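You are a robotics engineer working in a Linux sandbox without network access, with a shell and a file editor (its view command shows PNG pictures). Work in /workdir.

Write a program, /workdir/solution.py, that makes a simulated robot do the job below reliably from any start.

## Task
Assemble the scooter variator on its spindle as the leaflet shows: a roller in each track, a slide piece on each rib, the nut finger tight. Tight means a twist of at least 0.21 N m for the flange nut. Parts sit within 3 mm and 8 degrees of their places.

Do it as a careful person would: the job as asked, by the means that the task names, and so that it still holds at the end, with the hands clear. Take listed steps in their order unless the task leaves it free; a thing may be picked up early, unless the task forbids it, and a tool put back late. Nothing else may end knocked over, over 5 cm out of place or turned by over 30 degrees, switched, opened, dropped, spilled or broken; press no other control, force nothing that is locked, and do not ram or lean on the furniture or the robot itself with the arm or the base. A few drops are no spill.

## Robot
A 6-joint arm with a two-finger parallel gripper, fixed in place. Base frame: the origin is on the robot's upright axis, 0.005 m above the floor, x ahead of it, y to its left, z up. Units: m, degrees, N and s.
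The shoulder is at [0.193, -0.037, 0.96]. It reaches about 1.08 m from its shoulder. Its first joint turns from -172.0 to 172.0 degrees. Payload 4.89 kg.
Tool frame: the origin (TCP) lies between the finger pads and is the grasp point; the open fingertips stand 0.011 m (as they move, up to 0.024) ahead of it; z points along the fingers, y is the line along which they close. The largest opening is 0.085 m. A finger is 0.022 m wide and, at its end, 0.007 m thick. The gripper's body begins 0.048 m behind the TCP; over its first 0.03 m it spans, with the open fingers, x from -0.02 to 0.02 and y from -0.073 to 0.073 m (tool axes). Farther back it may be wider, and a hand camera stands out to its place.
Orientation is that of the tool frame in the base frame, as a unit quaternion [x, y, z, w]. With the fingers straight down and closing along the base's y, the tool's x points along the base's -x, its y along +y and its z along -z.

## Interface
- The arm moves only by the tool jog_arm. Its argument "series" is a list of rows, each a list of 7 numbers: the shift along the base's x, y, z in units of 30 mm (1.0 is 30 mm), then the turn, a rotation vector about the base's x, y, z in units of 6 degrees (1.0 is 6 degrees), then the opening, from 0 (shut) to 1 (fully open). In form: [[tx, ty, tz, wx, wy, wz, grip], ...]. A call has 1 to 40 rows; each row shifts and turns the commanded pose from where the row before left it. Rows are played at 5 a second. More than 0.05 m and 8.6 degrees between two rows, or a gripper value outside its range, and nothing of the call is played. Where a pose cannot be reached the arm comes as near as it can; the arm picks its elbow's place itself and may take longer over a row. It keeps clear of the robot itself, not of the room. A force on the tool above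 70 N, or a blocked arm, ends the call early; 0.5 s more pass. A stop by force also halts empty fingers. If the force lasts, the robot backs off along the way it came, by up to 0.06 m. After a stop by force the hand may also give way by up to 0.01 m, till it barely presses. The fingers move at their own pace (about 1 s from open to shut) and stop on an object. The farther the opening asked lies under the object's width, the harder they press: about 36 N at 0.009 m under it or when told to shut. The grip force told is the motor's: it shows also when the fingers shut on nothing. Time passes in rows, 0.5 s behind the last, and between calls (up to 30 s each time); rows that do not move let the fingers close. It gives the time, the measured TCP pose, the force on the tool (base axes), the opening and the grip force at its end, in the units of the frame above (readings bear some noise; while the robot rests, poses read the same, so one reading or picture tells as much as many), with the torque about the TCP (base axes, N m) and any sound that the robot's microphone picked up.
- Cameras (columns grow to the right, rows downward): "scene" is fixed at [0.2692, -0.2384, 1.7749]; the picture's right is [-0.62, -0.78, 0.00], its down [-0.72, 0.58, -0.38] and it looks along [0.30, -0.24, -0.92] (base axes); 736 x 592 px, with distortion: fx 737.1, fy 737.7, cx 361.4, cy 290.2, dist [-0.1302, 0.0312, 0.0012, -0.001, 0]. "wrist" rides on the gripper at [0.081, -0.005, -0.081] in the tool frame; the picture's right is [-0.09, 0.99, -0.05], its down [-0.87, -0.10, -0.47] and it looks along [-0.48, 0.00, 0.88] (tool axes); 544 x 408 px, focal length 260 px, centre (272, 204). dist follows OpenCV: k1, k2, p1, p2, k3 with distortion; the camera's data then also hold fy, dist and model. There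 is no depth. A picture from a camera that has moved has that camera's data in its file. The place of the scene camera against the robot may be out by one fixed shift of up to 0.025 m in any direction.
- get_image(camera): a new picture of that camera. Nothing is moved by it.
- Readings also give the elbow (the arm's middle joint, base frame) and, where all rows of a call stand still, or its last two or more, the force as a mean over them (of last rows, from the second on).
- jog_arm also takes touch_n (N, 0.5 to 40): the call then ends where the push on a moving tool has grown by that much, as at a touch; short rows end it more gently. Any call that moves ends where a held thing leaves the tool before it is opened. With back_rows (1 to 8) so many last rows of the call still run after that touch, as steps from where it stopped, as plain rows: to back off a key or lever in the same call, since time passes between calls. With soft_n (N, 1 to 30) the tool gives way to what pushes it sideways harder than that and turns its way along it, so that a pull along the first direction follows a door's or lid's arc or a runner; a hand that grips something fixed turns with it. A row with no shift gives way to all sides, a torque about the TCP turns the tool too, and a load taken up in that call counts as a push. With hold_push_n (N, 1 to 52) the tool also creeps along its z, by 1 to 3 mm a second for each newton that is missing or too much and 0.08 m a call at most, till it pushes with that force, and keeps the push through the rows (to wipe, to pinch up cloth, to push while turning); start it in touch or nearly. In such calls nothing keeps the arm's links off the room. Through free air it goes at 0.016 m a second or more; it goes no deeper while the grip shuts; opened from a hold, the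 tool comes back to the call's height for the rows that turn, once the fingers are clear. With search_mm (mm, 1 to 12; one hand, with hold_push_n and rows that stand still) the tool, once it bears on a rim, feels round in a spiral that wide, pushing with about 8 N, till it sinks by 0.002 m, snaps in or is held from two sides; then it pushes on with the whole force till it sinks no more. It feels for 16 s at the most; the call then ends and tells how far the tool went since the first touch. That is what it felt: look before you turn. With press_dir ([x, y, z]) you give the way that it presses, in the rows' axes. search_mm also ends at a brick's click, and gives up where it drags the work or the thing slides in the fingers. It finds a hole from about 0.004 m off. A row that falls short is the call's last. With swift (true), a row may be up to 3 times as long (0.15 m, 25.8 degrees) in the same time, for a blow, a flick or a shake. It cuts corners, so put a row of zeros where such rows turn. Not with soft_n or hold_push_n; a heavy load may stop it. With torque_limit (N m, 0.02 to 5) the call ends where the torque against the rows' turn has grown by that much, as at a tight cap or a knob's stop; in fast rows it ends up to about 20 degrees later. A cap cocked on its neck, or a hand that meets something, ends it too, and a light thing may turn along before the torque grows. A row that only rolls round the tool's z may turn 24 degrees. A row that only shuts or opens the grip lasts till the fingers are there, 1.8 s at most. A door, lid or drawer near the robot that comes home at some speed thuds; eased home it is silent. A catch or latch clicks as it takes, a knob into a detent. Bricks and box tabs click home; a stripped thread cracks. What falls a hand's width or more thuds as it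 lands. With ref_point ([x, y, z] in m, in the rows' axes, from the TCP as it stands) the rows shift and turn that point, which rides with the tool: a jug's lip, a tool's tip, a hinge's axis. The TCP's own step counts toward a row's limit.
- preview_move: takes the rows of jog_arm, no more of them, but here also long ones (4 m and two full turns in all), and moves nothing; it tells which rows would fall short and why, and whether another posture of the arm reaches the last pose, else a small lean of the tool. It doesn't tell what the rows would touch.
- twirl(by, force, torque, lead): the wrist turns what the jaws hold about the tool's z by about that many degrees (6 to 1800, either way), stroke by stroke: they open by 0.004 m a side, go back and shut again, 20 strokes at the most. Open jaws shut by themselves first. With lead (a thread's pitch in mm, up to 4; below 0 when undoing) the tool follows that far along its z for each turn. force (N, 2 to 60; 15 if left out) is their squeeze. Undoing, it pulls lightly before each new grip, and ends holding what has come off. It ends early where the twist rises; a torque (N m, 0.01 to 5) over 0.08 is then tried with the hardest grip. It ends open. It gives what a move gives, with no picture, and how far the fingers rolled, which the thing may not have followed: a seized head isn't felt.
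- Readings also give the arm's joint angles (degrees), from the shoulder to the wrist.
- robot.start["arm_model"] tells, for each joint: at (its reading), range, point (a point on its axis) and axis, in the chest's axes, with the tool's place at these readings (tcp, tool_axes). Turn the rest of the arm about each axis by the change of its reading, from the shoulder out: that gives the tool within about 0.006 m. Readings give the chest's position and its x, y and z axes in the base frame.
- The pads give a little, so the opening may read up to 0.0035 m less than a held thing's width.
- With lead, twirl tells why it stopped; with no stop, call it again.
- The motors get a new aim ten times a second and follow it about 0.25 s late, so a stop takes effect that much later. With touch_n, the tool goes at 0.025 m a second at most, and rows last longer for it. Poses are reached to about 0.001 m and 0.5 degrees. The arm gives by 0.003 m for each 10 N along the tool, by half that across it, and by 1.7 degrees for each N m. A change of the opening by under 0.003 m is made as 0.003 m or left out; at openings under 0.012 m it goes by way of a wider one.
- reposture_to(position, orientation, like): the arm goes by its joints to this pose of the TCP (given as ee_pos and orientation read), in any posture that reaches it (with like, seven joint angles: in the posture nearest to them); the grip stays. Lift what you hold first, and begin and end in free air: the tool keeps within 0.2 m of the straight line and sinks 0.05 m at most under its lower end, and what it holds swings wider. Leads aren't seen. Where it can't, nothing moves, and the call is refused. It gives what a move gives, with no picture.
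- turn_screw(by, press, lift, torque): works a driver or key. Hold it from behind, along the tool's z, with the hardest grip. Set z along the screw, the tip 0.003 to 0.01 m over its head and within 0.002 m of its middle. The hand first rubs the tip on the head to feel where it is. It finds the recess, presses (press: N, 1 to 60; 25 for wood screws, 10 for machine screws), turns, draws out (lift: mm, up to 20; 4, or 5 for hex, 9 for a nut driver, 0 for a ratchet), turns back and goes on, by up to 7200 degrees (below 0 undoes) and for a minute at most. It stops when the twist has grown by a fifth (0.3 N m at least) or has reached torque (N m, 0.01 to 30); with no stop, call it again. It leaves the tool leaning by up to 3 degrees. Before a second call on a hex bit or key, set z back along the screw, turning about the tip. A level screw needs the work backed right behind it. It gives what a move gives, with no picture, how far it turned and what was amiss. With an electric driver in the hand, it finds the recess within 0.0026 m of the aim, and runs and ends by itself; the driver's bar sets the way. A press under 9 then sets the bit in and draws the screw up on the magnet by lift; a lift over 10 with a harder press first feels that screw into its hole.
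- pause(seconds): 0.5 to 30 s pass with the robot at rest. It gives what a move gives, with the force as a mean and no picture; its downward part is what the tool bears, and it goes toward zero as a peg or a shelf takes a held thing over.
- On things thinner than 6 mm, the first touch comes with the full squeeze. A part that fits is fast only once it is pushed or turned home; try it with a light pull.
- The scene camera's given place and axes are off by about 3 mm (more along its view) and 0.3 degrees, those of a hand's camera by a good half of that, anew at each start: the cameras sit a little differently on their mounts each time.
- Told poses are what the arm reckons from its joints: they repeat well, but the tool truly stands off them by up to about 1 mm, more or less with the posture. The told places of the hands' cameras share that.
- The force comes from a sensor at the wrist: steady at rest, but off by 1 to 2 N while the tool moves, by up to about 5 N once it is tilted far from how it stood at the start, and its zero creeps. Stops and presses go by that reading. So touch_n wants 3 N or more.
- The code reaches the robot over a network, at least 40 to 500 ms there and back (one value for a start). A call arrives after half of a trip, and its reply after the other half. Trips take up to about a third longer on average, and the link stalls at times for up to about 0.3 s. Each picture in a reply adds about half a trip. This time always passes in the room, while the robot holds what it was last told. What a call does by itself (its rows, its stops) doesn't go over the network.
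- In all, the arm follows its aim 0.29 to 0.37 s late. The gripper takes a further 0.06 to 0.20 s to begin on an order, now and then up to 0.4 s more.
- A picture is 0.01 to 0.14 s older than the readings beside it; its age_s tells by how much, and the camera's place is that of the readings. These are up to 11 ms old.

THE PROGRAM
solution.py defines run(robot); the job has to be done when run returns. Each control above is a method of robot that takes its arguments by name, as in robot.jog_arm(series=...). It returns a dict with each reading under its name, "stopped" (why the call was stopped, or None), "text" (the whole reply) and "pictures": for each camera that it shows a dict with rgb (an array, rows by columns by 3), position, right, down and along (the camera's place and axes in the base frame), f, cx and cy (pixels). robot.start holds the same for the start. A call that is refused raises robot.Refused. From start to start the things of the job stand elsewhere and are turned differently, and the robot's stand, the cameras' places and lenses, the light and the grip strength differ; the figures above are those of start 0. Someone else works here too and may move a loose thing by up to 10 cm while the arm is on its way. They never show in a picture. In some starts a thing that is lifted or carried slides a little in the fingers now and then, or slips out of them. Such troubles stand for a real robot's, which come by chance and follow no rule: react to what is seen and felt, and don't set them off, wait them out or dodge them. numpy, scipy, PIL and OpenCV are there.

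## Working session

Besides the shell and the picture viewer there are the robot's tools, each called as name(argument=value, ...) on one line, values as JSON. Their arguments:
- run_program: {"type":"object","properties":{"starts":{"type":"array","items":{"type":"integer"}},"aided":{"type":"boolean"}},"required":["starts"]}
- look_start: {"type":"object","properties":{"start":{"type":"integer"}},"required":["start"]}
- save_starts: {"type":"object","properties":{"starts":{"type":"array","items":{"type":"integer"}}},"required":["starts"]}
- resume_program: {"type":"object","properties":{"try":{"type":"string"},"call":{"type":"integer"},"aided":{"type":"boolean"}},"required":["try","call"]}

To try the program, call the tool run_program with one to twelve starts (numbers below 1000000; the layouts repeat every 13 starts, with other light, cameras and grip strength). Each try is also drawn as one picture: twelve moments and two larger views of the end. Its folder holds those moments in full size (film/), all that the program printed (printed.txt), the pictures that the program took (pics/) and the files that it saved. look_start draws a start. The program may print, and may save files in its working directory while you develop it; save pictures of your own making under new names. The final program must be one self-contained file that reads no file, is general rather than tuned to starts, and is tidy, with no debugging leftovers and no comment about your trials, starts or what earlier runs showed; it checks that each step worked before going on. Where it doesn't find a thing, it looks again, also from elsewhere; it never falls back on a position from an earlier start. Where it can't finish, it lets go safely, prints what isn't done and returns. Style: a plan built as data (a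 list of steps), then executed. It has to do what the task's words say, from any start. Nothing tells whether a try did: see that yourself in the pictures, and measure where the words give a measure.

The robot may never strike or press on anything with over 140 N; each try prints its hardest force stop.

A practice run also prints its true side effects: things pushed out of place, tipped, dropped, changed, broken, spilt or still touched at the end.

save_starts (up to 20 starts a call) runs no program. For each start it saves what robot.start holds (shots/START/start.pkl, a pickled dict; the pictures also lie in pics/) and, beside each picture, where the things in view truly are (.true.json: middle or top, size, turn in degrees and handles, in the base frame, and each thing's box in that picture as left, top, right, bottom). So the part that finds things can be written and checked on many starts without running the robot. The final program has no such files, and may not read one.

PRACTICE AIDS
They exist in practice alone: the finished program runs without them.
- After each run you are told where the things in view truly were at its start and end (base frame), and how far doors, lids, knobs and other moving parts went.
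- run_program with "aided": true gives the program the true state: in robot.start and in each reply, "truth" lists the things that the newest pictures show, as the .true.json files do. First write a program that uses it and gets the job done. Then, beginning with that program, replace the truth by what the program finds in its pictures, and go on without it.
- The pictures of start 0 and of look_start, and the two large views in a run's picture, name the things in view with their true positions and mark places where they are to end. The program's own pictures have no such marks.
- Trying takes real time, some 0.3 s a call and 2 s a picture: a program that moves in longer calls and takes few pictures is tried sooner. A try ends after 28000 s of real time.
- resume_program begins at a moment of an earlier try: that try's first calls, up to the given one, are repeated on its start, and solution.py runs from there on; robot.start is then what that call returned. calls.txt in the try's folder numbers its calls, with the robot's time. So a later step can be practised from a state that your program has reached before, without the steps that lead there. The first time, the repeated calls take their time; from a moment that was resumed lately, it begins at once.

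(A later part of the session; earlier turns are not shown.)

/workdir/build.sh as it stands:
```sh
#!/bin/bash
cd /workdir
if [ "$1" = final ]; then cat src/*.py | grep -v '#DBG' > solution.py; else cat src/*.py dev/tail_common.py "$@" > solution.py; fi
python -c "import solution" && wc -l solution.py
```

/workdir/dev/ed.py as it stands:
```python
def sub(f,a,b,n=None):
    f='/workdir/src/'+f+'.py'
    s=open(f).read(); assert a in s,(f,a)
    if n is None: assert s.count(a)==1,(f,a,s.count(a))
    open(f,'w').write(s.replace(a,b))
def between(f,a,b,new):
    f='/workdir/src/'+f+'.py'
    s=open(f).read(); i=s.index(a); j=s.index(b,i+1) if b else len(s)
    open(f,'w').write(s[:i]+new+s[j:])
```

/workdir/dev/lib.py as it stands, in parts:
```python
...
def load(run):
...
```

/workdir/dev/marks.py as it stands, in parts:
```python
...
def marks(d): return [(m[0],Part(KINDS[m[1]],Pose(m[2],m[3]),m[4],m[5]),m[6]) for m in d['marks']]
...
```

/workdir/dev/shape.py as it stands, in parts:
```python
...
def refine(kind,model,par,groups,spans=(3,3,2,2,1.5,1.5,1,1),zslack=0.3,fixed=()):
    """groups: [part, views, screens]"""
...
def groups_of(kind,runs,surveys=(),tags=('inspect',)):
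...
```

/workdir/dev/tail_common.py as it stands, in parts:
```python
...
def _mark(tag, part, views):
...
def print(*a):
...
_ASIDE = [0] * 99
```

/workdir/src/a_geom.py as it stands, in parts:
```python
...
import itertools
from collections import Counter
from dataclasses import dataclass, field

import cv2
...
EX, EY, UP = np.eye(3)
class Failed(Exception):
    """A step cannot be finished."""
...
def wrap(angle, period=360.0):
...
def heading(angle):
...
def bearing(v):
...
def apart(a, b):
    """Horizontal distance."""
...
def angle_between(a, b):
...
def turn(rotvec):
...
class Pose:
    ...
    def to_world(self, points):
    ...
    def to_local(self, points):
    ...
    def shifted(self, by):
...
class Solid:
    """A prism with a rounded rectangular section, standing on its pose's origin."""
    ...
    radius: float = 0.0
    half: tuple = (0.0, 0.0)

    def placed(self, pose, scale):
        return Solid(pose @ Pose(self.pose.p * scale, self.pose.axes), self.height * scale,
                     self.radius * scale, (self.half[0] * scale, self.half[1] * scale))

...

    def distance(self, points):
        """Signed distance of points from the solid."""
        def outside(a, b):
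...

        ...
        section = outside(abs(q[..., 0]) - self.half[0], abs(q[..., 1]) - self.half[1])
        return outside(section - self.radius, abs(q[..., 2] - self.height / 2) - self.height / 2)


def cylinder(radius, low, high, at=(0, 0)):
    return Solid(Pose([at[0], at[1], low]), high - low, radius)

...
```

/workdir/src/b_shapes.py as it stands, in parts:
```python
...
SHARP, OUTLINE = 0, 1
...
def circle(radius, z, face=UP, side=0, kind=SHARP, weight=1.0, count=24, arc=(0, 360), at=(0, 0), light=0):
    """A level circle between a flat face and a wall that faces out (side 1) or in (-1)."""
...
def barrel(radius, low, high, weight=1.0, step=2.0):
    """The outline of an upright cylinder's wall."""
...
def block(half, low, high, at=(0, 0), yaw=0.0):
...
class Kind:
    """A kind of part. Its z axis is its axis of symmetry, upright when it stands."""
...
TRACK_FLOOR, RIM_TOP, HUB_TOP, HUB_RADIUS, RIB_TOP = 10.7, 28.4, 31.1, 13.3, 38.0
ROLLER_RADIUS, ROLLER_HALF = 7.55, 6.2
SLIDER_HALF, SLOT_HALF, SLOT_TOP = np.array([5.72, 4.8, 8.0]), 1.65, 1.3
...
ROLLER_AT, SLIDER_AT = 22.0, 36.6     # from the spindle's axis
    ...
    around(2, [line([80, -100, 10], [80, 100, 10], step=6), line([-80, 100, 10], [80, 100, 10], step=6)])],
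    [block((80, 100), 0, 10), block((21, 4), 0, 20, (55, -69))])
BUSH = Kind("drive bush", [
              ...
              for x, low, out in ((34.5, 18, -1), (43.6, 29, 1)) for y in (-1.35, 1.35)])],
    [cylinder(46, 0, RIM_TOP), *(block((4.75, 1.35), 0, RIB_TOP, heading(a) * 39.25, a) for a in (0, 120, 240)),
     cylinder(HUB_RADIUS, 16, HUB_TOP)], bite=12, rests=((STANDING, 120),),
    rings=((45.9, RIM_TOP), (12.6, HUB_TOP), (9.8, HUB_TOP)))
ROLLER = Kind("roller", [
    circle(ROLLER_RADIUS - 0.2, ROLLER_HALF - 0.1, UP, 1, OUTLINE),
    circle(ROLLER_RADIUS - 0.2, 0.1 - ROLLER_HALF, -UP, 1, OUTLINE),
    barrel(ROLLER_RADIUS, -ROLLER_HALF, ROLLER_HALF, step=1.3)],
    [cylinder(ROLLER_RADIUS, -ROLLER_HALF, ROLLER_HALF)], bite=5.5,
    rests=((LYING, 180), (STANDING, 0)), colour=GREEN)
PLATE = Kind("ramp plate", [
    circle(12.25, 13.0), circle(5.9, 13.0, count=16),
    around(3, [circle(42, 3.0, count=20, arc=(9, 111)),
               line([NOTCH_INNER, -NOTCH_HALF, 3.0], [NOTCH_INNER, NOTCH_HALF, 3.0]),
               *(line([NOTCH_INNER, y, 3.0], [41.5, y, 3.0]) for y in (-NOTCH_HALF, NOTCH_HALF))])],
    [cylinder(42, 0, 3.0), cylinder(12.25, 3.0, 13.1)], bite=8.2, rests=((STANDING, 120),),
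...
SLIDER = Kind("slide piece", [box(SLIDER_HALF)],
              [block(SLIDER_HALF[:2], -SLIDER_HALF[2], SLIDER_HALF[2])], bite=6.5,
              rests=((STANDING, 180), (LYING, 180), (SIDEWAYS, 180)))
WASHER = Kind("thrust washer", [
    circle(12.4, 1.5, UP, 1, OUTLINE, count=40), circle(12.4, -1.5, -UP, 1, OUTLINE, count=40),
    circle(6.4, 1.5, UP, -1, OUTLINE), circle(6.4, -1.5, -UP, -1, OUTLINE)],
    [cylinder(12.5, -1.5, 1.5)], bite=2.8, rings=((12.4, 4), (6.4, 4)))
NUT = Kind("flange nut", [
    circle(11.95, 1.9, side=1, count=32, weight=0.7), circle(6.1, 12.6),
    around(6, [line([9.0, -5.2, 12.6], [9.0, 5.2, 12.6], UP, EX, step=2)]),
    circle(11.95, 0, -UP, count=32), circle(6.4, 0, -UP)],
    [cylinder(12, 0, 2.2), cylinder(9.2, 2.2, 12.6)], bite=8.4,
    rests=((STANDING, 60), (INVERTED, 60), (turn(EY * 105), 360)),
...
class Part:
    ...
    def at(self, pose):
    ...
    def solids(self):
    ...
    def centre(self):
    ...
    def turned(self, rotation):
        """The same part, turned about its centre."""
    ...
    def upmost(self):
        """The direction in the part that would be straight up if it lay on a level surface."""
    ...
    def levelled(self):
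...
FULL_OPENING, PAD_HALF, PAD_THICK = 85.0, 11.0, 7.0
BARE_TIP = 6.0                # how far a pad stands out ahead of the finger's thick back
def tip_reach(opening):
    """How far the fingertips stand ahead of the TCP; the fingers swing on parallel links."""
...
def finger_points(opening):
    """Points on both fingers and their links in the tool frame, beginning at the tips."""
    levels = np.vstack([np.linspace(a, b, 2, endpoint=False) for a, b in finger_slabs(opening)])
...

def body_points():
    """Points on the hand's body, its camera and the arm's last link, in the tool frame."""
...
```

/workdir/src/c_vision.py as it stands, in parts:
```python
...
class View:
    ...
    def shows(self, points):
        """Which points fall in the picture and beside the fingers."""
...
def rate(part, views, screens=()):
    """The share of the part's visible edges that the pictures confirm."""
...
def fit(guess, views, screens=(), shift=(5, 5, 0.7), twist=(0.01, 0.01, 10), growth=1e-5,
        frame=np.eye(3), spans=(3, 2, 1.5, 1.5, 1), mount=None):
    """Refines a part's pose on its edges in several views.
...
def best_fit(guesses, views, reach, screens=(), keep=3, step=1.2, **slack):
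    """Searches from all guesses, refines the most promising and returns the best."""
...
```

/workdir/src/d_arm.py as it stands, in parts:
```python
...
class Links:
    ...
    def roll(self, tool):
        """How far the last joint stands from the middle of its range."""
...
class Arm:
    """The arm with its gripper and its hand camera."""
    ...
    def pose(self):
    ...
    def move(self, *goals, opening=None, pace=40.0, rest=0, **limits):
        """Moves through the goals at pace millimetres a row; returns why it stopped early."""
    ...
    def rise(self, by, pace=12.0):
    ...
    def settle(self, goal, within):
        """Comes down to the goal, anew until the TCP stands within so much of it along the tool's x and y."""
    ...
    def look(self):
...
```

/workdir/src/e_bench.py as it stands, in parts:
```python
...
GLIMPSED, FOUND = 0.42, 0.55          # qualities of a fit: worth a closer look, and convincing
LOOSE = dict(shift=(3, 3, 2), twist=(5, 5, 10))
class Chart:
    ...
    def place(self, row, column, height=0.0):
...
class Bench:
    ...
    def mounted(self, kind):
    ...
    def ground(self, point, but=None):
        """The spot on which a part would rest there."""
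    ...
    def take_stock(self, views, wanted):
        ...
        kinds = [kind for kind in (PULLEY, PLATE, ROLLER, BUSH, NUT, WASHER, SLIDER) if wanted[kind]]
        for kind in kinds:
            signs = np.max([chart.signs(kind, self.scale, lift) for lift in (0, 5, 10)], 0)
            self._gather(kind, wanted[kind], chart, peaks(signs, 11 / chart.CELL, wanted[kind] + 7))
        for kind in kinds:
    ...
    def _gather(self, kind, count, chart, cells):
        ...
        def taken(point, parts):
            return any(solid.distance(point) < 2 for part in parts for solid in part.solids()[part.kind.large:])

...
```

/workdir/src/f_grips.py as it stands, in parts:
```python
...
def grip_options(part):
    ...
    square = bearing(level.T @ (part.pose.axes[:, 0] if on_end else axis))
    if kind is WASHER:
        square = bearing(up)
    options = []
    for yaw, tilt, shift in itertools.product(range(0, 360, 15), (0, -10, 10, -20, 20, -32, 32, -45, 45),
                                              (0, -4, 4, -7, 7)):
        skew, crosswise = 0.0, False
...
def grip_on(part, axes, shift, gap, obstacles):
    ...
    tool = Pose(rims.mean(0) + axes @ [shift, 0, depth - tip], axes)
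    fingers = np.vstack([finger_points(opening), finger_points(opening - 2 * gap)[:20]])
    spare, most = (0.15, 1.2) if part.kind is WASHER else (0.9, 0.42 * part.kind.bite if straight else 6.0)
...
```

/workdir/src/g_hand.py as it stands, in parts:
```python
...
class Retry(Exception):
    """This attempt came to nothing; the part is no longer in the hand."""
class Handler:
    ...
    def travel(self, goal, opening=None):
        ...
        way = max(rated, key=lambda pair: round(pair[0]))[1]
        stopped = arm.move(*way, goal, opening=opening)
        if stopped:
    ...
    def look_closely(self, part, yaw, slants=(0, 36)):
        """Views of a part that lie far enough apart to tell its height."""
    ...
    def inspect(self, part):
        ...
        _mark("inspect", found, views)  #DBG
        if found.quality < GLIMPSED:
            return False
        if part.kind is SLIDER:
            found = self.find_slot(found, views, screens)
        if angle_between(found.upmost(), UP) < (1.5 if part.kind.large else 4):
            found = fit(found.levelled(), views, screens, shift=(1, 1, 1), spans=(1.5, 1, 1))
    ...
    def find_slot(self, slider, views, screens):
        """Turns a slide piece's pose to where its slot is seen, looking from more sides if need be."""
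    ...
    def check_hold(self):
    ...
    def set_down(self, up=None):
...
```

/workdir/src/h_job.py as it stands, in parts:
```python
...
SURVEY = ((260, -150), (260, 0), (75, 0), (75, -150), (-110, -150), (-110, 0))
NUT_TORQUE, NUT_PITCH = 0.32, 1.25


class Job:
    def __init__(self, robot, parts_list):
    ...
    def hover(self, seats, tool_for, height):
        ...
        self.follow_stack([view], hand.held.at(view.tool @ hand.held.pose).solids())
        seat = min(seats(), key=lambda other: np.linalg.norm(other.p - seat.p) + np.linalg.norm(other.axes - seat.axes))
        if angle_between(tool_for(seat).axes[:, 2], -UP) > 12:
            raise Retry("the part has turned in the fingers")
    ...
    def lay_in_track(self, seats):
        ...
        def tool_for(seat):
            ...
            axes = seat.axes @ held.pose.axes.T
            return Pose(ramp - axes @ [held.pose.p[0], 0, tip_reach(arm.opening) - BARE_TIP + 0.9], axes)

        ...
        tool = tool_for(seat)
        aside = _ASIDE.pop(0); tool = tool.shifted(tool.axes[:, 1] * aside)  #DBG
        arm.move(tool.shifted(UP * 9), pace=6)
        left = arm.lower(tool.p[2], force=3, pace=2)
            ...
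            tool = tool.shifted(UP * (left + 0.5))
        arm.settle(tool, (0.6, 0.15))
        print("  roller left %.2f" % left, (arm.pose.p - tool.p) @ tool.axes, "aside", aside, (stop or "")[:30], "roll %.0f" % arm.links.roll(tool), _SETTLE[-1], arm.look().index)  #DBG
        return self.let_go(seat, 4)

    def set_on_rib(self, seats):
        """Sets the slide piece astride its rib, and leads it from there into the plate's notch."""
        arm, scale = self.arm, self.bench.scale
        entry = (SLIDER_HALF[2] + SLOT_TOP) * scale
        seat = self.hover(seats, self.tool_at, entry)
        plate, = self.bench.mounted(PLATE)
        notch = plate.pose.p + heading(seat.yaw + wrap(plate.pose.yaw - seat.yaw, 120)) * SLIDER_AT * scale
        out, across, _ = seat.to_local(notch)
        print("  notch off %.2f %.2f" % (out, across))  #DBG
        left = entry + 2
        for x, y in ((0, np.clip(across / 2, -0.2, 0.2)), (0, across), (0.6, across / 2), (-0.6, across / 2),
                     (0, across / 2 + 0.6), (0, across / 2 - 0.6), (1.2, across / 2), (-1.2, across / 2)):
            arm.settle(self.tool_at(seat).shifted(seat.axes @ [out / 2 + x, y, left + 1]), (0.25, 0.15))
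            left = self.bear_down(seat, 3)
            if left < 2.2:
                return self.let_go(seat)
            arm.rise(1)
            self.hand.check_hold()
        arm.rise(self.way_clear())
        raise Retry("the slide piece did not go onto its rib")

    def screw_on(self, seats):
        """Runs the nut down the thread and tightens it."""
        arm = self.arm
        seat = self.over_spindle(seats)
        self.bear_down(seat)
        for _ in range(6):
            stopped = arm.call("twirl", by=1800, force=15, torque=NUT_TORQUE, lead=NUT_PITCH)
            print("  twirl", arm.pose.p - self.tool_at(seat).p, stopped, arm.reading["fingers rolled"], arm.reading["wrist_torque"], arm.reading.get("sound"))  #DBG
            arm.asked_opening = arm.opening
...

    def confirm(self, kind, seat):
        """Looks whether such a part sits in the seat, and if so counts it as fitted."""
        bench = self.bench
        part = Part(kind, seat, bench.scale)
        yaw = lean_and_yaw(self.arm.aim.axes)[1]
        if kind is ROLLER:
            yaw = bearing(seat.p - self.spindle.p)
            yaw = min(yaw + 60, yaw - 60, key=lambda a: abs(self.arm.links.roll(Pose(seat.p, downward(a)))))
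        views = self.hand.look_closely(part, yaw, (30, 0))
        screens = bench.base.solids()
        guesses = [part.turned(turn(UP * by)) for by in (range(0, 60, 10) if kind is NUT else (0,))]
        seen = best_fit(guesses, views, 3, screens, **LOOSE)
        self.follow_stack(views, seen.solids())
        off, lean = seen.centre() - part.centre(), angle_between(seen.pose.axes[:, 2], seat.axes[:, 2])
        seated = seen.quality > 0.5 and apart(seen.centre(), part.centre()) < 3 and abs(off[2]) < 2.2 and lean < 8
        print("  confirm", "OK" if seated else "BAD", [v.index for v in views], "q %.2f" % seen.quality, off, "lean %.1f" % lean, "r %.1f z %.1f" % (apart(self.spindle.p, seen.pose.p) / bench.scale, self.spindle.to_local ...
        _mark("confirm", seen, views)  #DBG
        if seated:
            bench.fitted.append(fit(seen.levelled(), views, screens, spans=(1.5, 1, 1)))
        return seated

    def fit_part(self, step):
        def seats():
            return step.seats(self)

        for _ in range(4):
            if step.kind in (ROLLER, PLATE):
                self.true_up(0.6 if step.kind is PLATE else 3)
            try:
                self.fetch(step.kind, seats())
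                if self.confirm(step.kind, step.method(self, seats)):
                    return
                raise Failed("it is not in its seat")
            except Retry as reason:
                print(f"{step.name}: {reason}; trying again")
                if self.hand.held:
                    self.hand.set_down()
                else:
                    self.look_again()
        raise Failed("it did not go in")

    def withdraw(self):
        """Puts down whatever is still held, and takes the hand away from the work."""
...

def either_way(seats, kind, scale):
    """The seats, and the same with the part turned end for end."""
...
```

View /workdir/v/a.png

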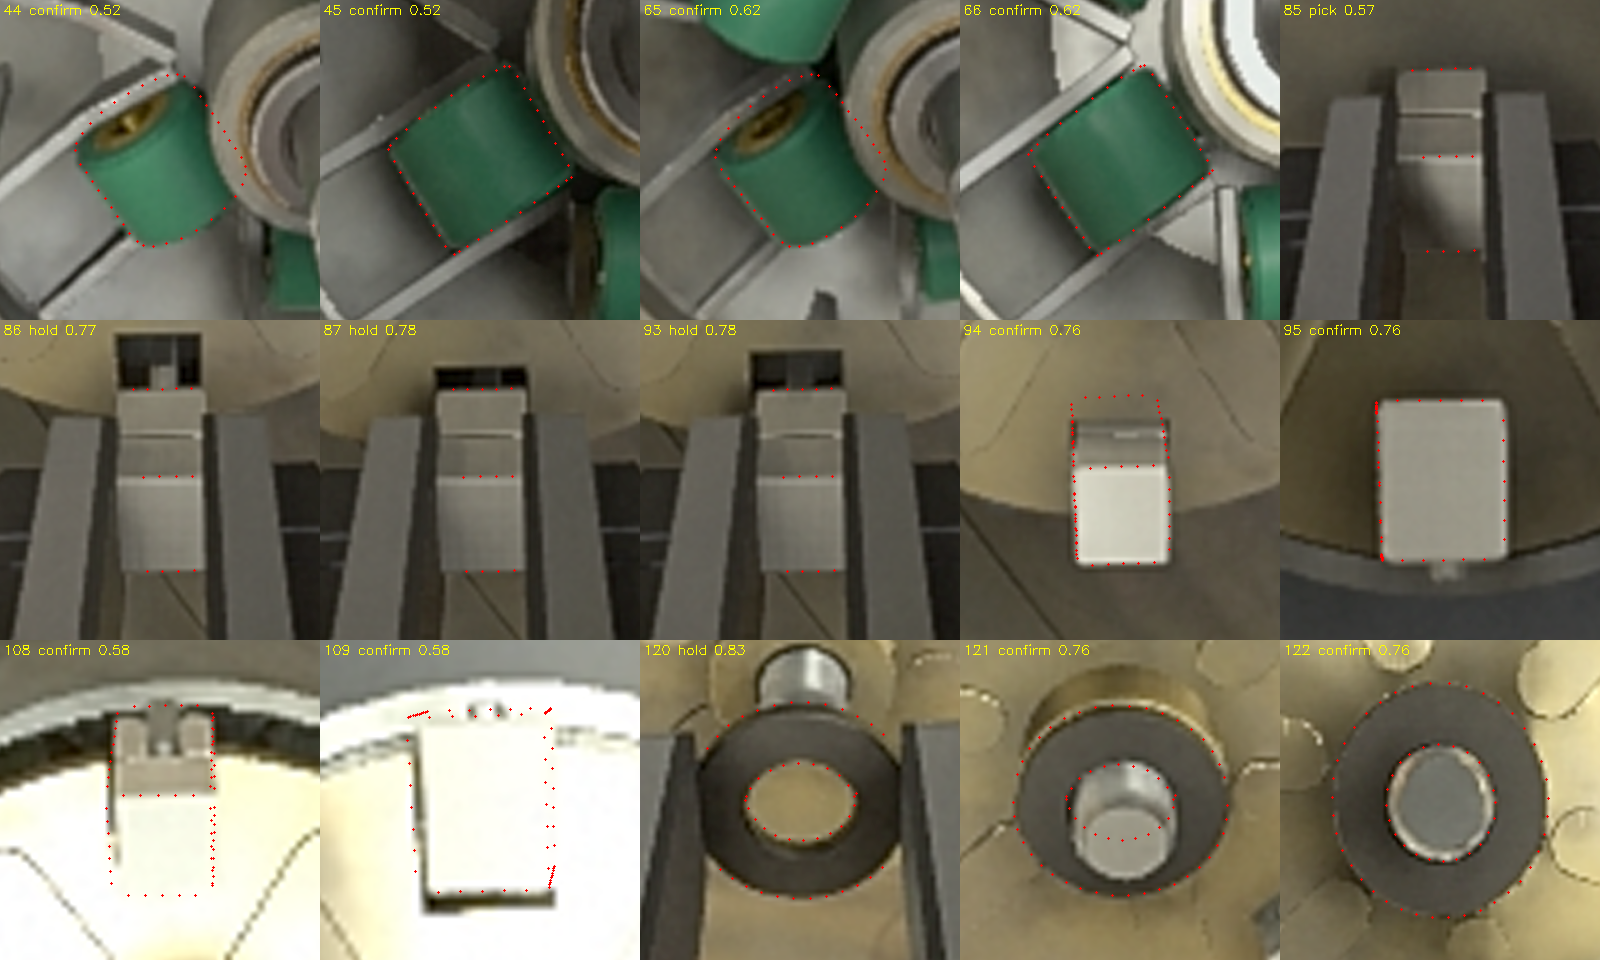

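```bash
cd /workdir/dev && cat > s_washer.py <<'E'
from shape import *
def model(p): return [circle(p.R,p.t,UP,1,OUTLINE,count=40),circle(p.R,-p.t,-UP,1,OUTLINE,count=40),circle(p.r,p.t,UP,-1,OUTLINE),circle(p.r,-p.t,-UP,-1,OUTLINE)]
G=[]
for r in ('009_start1','012_start1','012_start3'):
    d=load(r); G+=[[p if p.pose.tilt>7 else p.levelled(),[d['views'][i] for i in ix],[]] for tag,p,ix in marks(d) if p.kind is WASHER and tag in('inspect','hold')]
par=refine(WASHER,model,dict(R=12.4,r=6.4,t=1.5),G,spans=(1.5,1,1,1),zslack=1)
for g in G: f=fit(*g,**LOOSE); print('%.1f %.1f q%.2f'%(g[0].pose.tilt,f.pose.tilt,f.quality),end=' | ')
def model(p): return [circle(p.r,p.h,UP,1,OUTLINE),circle(p.r,-p.h,-UP,1,OUTLINE),barrel(p.R,-5.6,5.6,step=1.3)]
G=groups_of(ROLLER,['012_start1','012_start3']); refine(ROLLER,model,dict(r=7.35,h=6.1,R=7.55),G,spans=(1.5,1,1))
E
python s_washer.py; python - <<'E'
from ed import *
sub('a_geom','''    half: tuple = (0.0, 0.0)

''','''    half: tuple = (0.0, 0.0)
    bore: float = -np.inf

''')
sub('a_geom','(self.half[0] * scale, self.half[1] * scale))','(self.half[0] * scale, self.half[1] * scale), self.bore * scale)')
sub('a_geom','''        return outside(section - self.radius, abs(q[..., 2] - self.height / 2) - self.height / 2)''','''        return outside(np.maximum(section - self.radius, self.bore - section),
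                       abs(q[..., 2] - self.height / 2) - self.height / 2)''')
sub('a_geom','''def cylinder(radius, low, high, at=(0, 0)):
    return Solid(Pose([at[0], at[1], low]), high - low, radius)''','''def cylinder(radius, low, high, at=(0, 0), bore=-np.inf):
    return Solid(Pose([at[0], at[1], low]), high - low, radius, bore=bore)''')
sub('b_shapes','''    [block((80, 100), 0, 10), block((21, 4), 0, 20, (55, -69))])''','''    [block((80, 100), 0, 10), block((20.5, 3.5), 0, 20, (55, -70)),
     *(block((70.3, 1.5), 0, 12.4, (0, y)) for y in (7, 23, 62, 78))])''')
sub('b_shapes','''    [cylinder(46, 0, RIM_TOP), *(block''','''    [cylinder(46, 0, 16), *(cylinder(46, 0, top, bore=r) for r, top in ((31, 19), (37, 22), (43.3, RIM_TOP))),
     *(block''')
sub('b_shapes','''def body_points''','''def swept_tips(opening, width):
    """Points close together on the area that the fingertips sweep as they shut on that width."""
    return np.array([[x, side * y, tip_reach(max(width, 2 * (y - PAD_THICK)))] for side in (-1, 1)
                     for x in np.linspace(-PAD_HALF, PAD_HALF, 11)
                     for y in np.linspace(width / 2, opening / 2 + PAD_THICK, 6)])


def body_points''')
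sub('f_grips','finger_points(opening - 2 * gap)[:20]','swept_tips(opening, opening - 2 * gap)')
sub('b_shapes','''"""Points on both fingers and their links in the tool frame, beginning at the tips."""''','''"""Points on both fingers and their links, in the tool frame."""''')
sub('f_grips','''    options = []
    for yaw, tilt, shift in itertools.product(range(0, 360, 15), (0, -10, 10, -20, 20, -32, 32, -45, 45),
                                              (0, -4, 4, -7, 7)):''','''    options = []
    for yaw, tilt, shift in itertools.product(range(0, 360, 5 if kind is WASHER else 15),
                                              (0, -10, 10, -20, 20, -32, 32, -45, 45), (0, -4, 4, -7, 7)):''')
sub('f_grips','''    if kind is WASHER:
        square = bearing(up)
''','')
sub('e_bench','''        for kind in kinds:
            signs = np.max([chart.signs(kind, self.scale, lift) for lift in (0, 5, 10)], 0)
''','''        on_stack = np.linalg.norm(chart.place(*np.indices(chart.SIZE[::-1])) - self.frame.p, axis=2) < 46
        stack = self.ground(self.frame.to_world(EX * 26))[2] - self.frame.p[2]
        for kind in kinds:
            signs = np.where(on_stack, chart.signs(kind, self.scale, stack),
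                             np.max([chart.signs(kind, self.scale, lift) for lift in (0, 5, 10)], 0))
''')
sub('g_hand','stopped = arm.move(*way, goal, opening=opening)','stopped = arm.move(*way, goal, opening=opening, pace=25 if self.held else 40)')
sub('g_hand','''        if found.quality < GLIMPSED:
            return False
        if part.kind is SLIDER:
            found = self.find_slot(found, views, screens)
''','''        if part.kind is SLIDER and found.quality > GLIMPSED:
            found = self.find_slot(found, views, screens)
        if found.quality < GLIMPSED or (views[-1].shows(found.centre())[0] and rate(found, views[-1:]) < 0.15):
            return False
''')
between('h_job','    def set_on_rib(','    def screw_on(','''    def set_on_rib(self, seats):
        """Sets the slide piece astride its rib, and leads it from there into the plate's notch."""
        scale = self.bench.scale
        entry = (SLIDER_HALF[2] + SLOT_TOP) * scale
        seat = self.hover(seats, self.tool_at, entry)
        plate, = self.bench.mounted(PLATE)
        notch = seat.to_local(plate.pose.p + heading(seat.yaw + wrap(plate.pose.yaw - seat.yaw, 120)) * SLIDER_AT * scale)
        print("  notch off", notch[:2])  #DBG
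        left = self.try_places(seat, ASTRIDE, entry + 1.5, entry - 2)
        self.try_places(seat, notch[:2] + INTO_NOTCH, left, 3)
        return self.let_go(seat)

    def try_places(self, seat, places, left, depth):
        """Lowers the held part at one place after another, until less than depth is left to go."""
        for x, y in places:
            if left < depth:
                break
            self.arm.rise(1)
            self.arm.settle(self.tool_at(seat).shifted(seat.axes @ [x, y, left + 1]), (0.3, 0.15))
            left = self.bear_down(seat, 3)
            if left > depth:
                self.hand.check_hold()
                left = self.arm.pose.p[2] - self.tool_at(seat).p[2]
        if left > depth:
            self.arm.rise(self.way_clear())
            raise Retry("the part did not go into its seat")
        return left

''')
sub('h_job','NUT_TORQUE, NUT_PITCH = 0.32, 1.25','''NUT_TORQUE, NUT_PITCH = 0.32, 1.25
# Places to try a slide piece at, outward and sideways from its seat on the rib and in the notch.
ASTRIDE = ((-1.3, 0), (-1.6, 0.35), (-1.6, -0.35), (-2.8, 0), (-2, 0.7), (-2, -0.7), (-4, 0), (-2, 1.1), (-2, -1.1))
INTO_NOTCH = ((0, 0), (0.6, 0), (0.3, 0.5), (0.3, -0.5), (1.4, 0), (0.8, 1), (0.8, -1), (2.4, 0))''')
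sub('h_job','''        aside = _ASIDE.pop(0); tool = tool.shifted(tool.axes[:, 1] * aside)  #DBG
''','')
sub('h_job',''' "aside", aside, (stop or "")[:30], "roll %.0f" % arm.links.roll(tool), _SETTLE[-1], arm.look().index)''',''' (stop or "")[:30], "roll %.0f" % arm.links.roll(tool), _SETTLE[-1])''')
sub('h_job','arm.settle(tool, (0.6, 0.15))','arm.settle(tool, (0.7, 0.25))')
sub('h_job','return self.let_go(seat, 4)','return self.let_go(seat, 3.4)')
sub('h_job','- BARE_TIP + 0.9], axes)','- BARE_TIP - 0.2], axes)')
between('h_job','    def confirm(','    def withdraw(','''    def confirm(self, kind, seat):
        """Looks whether such a part sits in the seat, from up to three sides, and if so counts it as fitted."""
        bench, links = self.bench, self.arm.links
        part, screens = Part(kind, seat, bench.scale), [s for p in [bench.base] + bench.fitted for s in p.solids()]
        guesses = [part.turned(turn(UP * by)) for by in (range(0, 60, 10) if kind is NUT else (0,))]
        facing, outward = links.facing(self.arm.aim), bearing(seat.p - self.spindle.p)
        sides = sorted(facing + np.array([0, 60, -60, 120, -120]),
                       key=lambda yaw: abs(yaw - facing - links.roll(self.arm.aim)))
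        if kind is ROLLER:
            sides = [yaw for yaw in sides if abs(wrap(yaw - outward)) < 135]
        for yaw in sides[:3]:
            views = self.hand.look_closely(part, yaw, (30, 0))
            seen = best_fit(guesses, views, 3, screens, **LOOSE)
            self.follow_stack(views, seen.solids())
            off, lean = seen.centre() - part.centre(), angle_between(seen.upmost(), UP)
            seated = seen.quality > FOUND and np.hypot(*off[:2]) < 4 and abs(off[2]) < 2.2 and lean < 8
            print("  confirm", "OK" if seated else "BAD", kind.name[-6:], [v.index for v in views], "q %.2f" % seen.quality, off, "lean %.1f" % lean, "r %.1f z %.1f" % (apart(self.spindle.p, seen.pose.p) / bench.scale, self.spindle.to_local(seen.pose.p)[2] / bench.scale), "t", self.arm.reading["clock"])  #DBG
            _mark("confirm", seen, views)  #DBG
            if seated:
                bench.fitted.append(fit(seen.levelled(), views, screens, spans=(1.5, 1, 1)))
                return True
        return False

    def found_in_seat(self, kind, seats):
        """Whether a part that was taken for loose turns out to sit in one of the seats."""
        for part in [part for part in self.bench.loose if part.kind is kind]:
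            seat = nearest_seat(seats, part.pose)
            if np.linalg.norm(part.at(seat).centre() - part.centre()) < 5 and self.confirm(kind, seat):
                self.bench.loose.remove(part)
                return True
        return False

    def fit_part(self, step):
        """Does one step of the plan, trying again until its part is seen in its seat."""
        def seats():
            return step.seats(self)

        for _ in range(7):
            if step.kind in (ROLLER, PLATE):
                self.true_up(0.6 if step.kind is PLATE else 3)
            try:
                self.fetch(step.kind, seats())
                if self.confirm(step.kind, step.method(self, seats)):
                    return
                raise Retry("the part does not sit in its seat")
            except Retry as reason:
                print(f"{step.name}: {reason}; trying again")
            if self.hand.held:
                with suppress(Retry):
                    self.hand.set_down()
                    continue
            self.look_again()
            if self.found_in_seat(step.kind, seats()):
                return
        raise Failed(f"the {step.kind.name} did not go into its seat")

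''')
sub('h_job','''        seat = min(seats(), key=lambda other: np.linalg.norm(other.p - seat.p) + np.linalg.norm(other.axes - seat.axes))
''','''        seat = nearest_seat(seats(), seat)
''')
sub('h_job','def either_way(','''def nearest_seat(seats, pose):
    return min(seats, key=lambda seat: np.linalg.norm(seat.p - pose.p) + np.linalg.norm(seat.axes - pose.axes))


def either_way(''')
sub('a_geom','from collections import Counter\n','from collections import Counter\nfrom contextlib import suppress\n')
E
cat >> tail_common.py <<'E'
_call = Arm.call
_KEYS = set()
def _logged_call(self, control, aim=None, **a):
    r = _call(self, control, aim, **a)
    if not _KEYS: _KEYS.update(self.reading); _KEYS.update(['mean force', 'fingers rolled', 'strokes', 'truth', 'pictures'])
    for k in set(self.reading) - _KEYS: print('   NOTE', k, str(self.reading[k])[:120], self.reading['clock'])
    if r and 'as much as was asked' not in r and control != 'twirl': print('   STOP', r[:110], self.reading['clock'])
    return r
Arm.call = _logged_call
E
grep -n "BARE_TIP" ../src/h_job.py
```

```text
{'R': 12.41, 'r': 6.38, 't': 1.32}
q [0.76 0.74 0.8  0.74 0.75 0.75 0.73] dz [ 0.04  0.03  0.54 -0.04 -0.03 -0.08 -0.05]
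10.2 10.4 q0.76 | 10.9 11.7 q0.75 | 0.0 3.0 q0.86 | 9.7 10.4 q0.74 | 11.6 11.0 q0.75 | 0.0 2.7 q0.77 | 0.0 2.7 q0.78 | {'r': 7.07, 'h': 6.18, 'R': 7.48}
q [0.92 0.9  0.9  0.86 0.92 0.92 0.9  0.84 0.87 0.86 0.9  0.91 0.89] dz [0.02 0.02 0.02 0.02 0.02 0.02 0.02 0.12 0.05 0.05 0.03 0.03 0.05]
272:            return Pose(ramp - axes @ [held.pose.p[0], 0, tip_reach(arm.opening) - BARE_TIP - 0.2], axes)
```

```bash
cd /workdir/dev && python - <<'E'
from ed import *
sub('h_job','- BARE_TIP - 0.2], axes)','- BARE_TIP + 1.2], axes)')
between('b_shapes','WASHER = Kind(','NUT = Kind(','''WASHER = Kind("thrust washer", [
    *(circle(12.4, 1.35 * end, UP * end, 1, OUTLINE, count=40) for end in (1, -1)),
    *(circle(6.4, 1.35 * end, UP * end, -1, OUTLINE) for end in (1, -1))],
    [cylinder(12.5, -1.4, 1.4)], bite=2.7, rings=((12.4, 4), (6.4, 4)))
''')
between('b_shapes','ROLLER = Kind(','    [cylinder(ROLLER_RADIUS,','''ROLLER = Kind("roller", [
    *(circle(ROLLER_RADIUS - 0.4, ROLLER_HALF * end, UP * end, 1, OUTLINE) for end in (1, -1)),
    barrel(ROLLER_RADIUS, -ROLLER_HALF, ROLLER_HALF, step=1.3)],
''')
sub('b_shapes','7.55, 6.2','7.5, 6.2')
E
cd /workdir && ./build.sh && cd dev && (python t_grips.py 0 2 4 5 6 7 & python t_grips.py 8 9 10 11 12 3; wait) 2>&1 | cut -c1-420
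```

```text
1817 solution.py
stock [] 14 of 14
8 16.6 3.1 [-255.    37.5 -100. ] [('flange nut', [333.0, -119.0, 6.0], 1, 10, [0.2, 0.0, 21.7]), ('slide piece', [-53.0, -12.0, 14.0], 2, 2, [-4.0, 0.0, 25.7]), ('slide piece', [314.0, 48.0, 8.0], 4, 14, [-0.0, -0.0, 20.7])]
stock [('roller', np.float64(0.59))] 14 of 14
9 16.2 3.3 [-252.5   65.  -100. ] [('roller', [47.0, -116.0, 8.0], 92, 2, [4.0, 0.0, 26.2]), ('roller', [-203.0, 32.0, 11.0], 88, 10, [-0.0, 0.0, 20.7]), ('slide piece', [25.0, -119.0, 6.0], 91, 46, [-4.3, -0.1, 24.9])]
stock [] 14 of 14
10 15.7 4.3 [-252.5   42.5 -100. ] [('roller', [-27.0, -46.0, 13.0], 88, 2, [-4.0, -0.0, 26.0])]
stock [] 14 of 14
11 15.2 3.3 [-255.    57.5 -100. ] [('ramp plate', [-168.0, 89.0, 7.0], 0, 10, [0.3, 0.0, 21.8]), ('roller', [48.0, 35.0, 14.0], 91, 1, [7.0, 0.0, 26.1])]
stock [] 14 of 14
12 14.9 4.2 [-255.   65. -100.] [('roller', [-222.0, 77.0, 8.0], 89, 32, [1.1, 0.0, 22.4]), ('roller', [52.0, 0.0, 14.0], 82, 8, [-7.0, 0.0, 26.2])]
stock [] 13 of 14
3 15.7 2.2 [-252.5   55.  -100. ] []
stock [] 14 of 14
0 16.0 3.0 [-255.    47.5 -100. ] [('roller', [273.0, 163.0, 8.0], 92, 2, [-0.0, 0.0, 26.1])]
stock [] 14 of 14
2 16.6 3.8 [-255.   60. -100.] [('roller', [-148.0, 28.0, 10.0], 1, 44, [-2.8, 0.0, 23.5]), ('slide piece', [-42.0, -47.0, 14.0], 0, 0, [-4.0, 0.0, 25.8])]
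stock [] 14 of 14
4 16.2 12.6 [-255.    62.5 -100. ] [('roller', [270.0, 83.0, 8.0], 1, 44, [-2.1, -0.0, 22.8]), ('slide piece', [-3.0, 55.0, 14.0], 0, 10, [7.0, 0.0, 20.7])]
stock [] 14 of 14
5 15.0 5.7 [-255.   65. -100.] [('ramp plate', [-178.0, 56.0, 6.0], 0, 20, [0.9, -0.0, 22.7]), ('roller', [220.0, 108.0, 7.0], 89, 10, [-0.0, -0.0, 20.7]), ('roller', [-19.0, 53.0, 13.0], 93, 7, [-7.0, -0.0, 20.6])]
stock [] 14 of 14
6 14.1 2.7 [-252.5   55.  -100. ] [('ramp plate', [-162.0, 36.0, 6.0], 0, 10, [0.3, -0.0, 21.8]), ('roller', [227.0, 164.0, 8.0], 88, 10, [0.0, -0.0, 20.7])]
stock [('slidin', np.float64(0.56))] 14 of 14
7 14.9 3.0 [-260.    47.5 -100. ] [('roller', [-21.0, 106.0, 8.0], 85, 5, [0.0, -0.0, 26.2]), ('roller', [-32.0, 48.0, 14.0], 84, 6, [4.0, 0.0, 26.2])]
```

```bash
cd /workdir/dev && python - <<'E'
from ed import *
sub('e_bench','''            return any(solid.distance(point) < 2 for part in parts for solid in part.solids()[part.kind.large:])''','''            return any(solid.distance(point) < (-1 if part.kind.large else 2)
                       for part in parts for solid in part.solids())''')
E
python t_grips.py 3; cd /workdir && ./build.sh
```

```text
stock [] 14 of 14
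3 14.3 4.0 [-252.5   55.  -100. ] [('thrust washer', [-180.0, 44.0, 13.0], 6, 4, [-0.0, 0.0, 20.2])]
1818 solution.py
```

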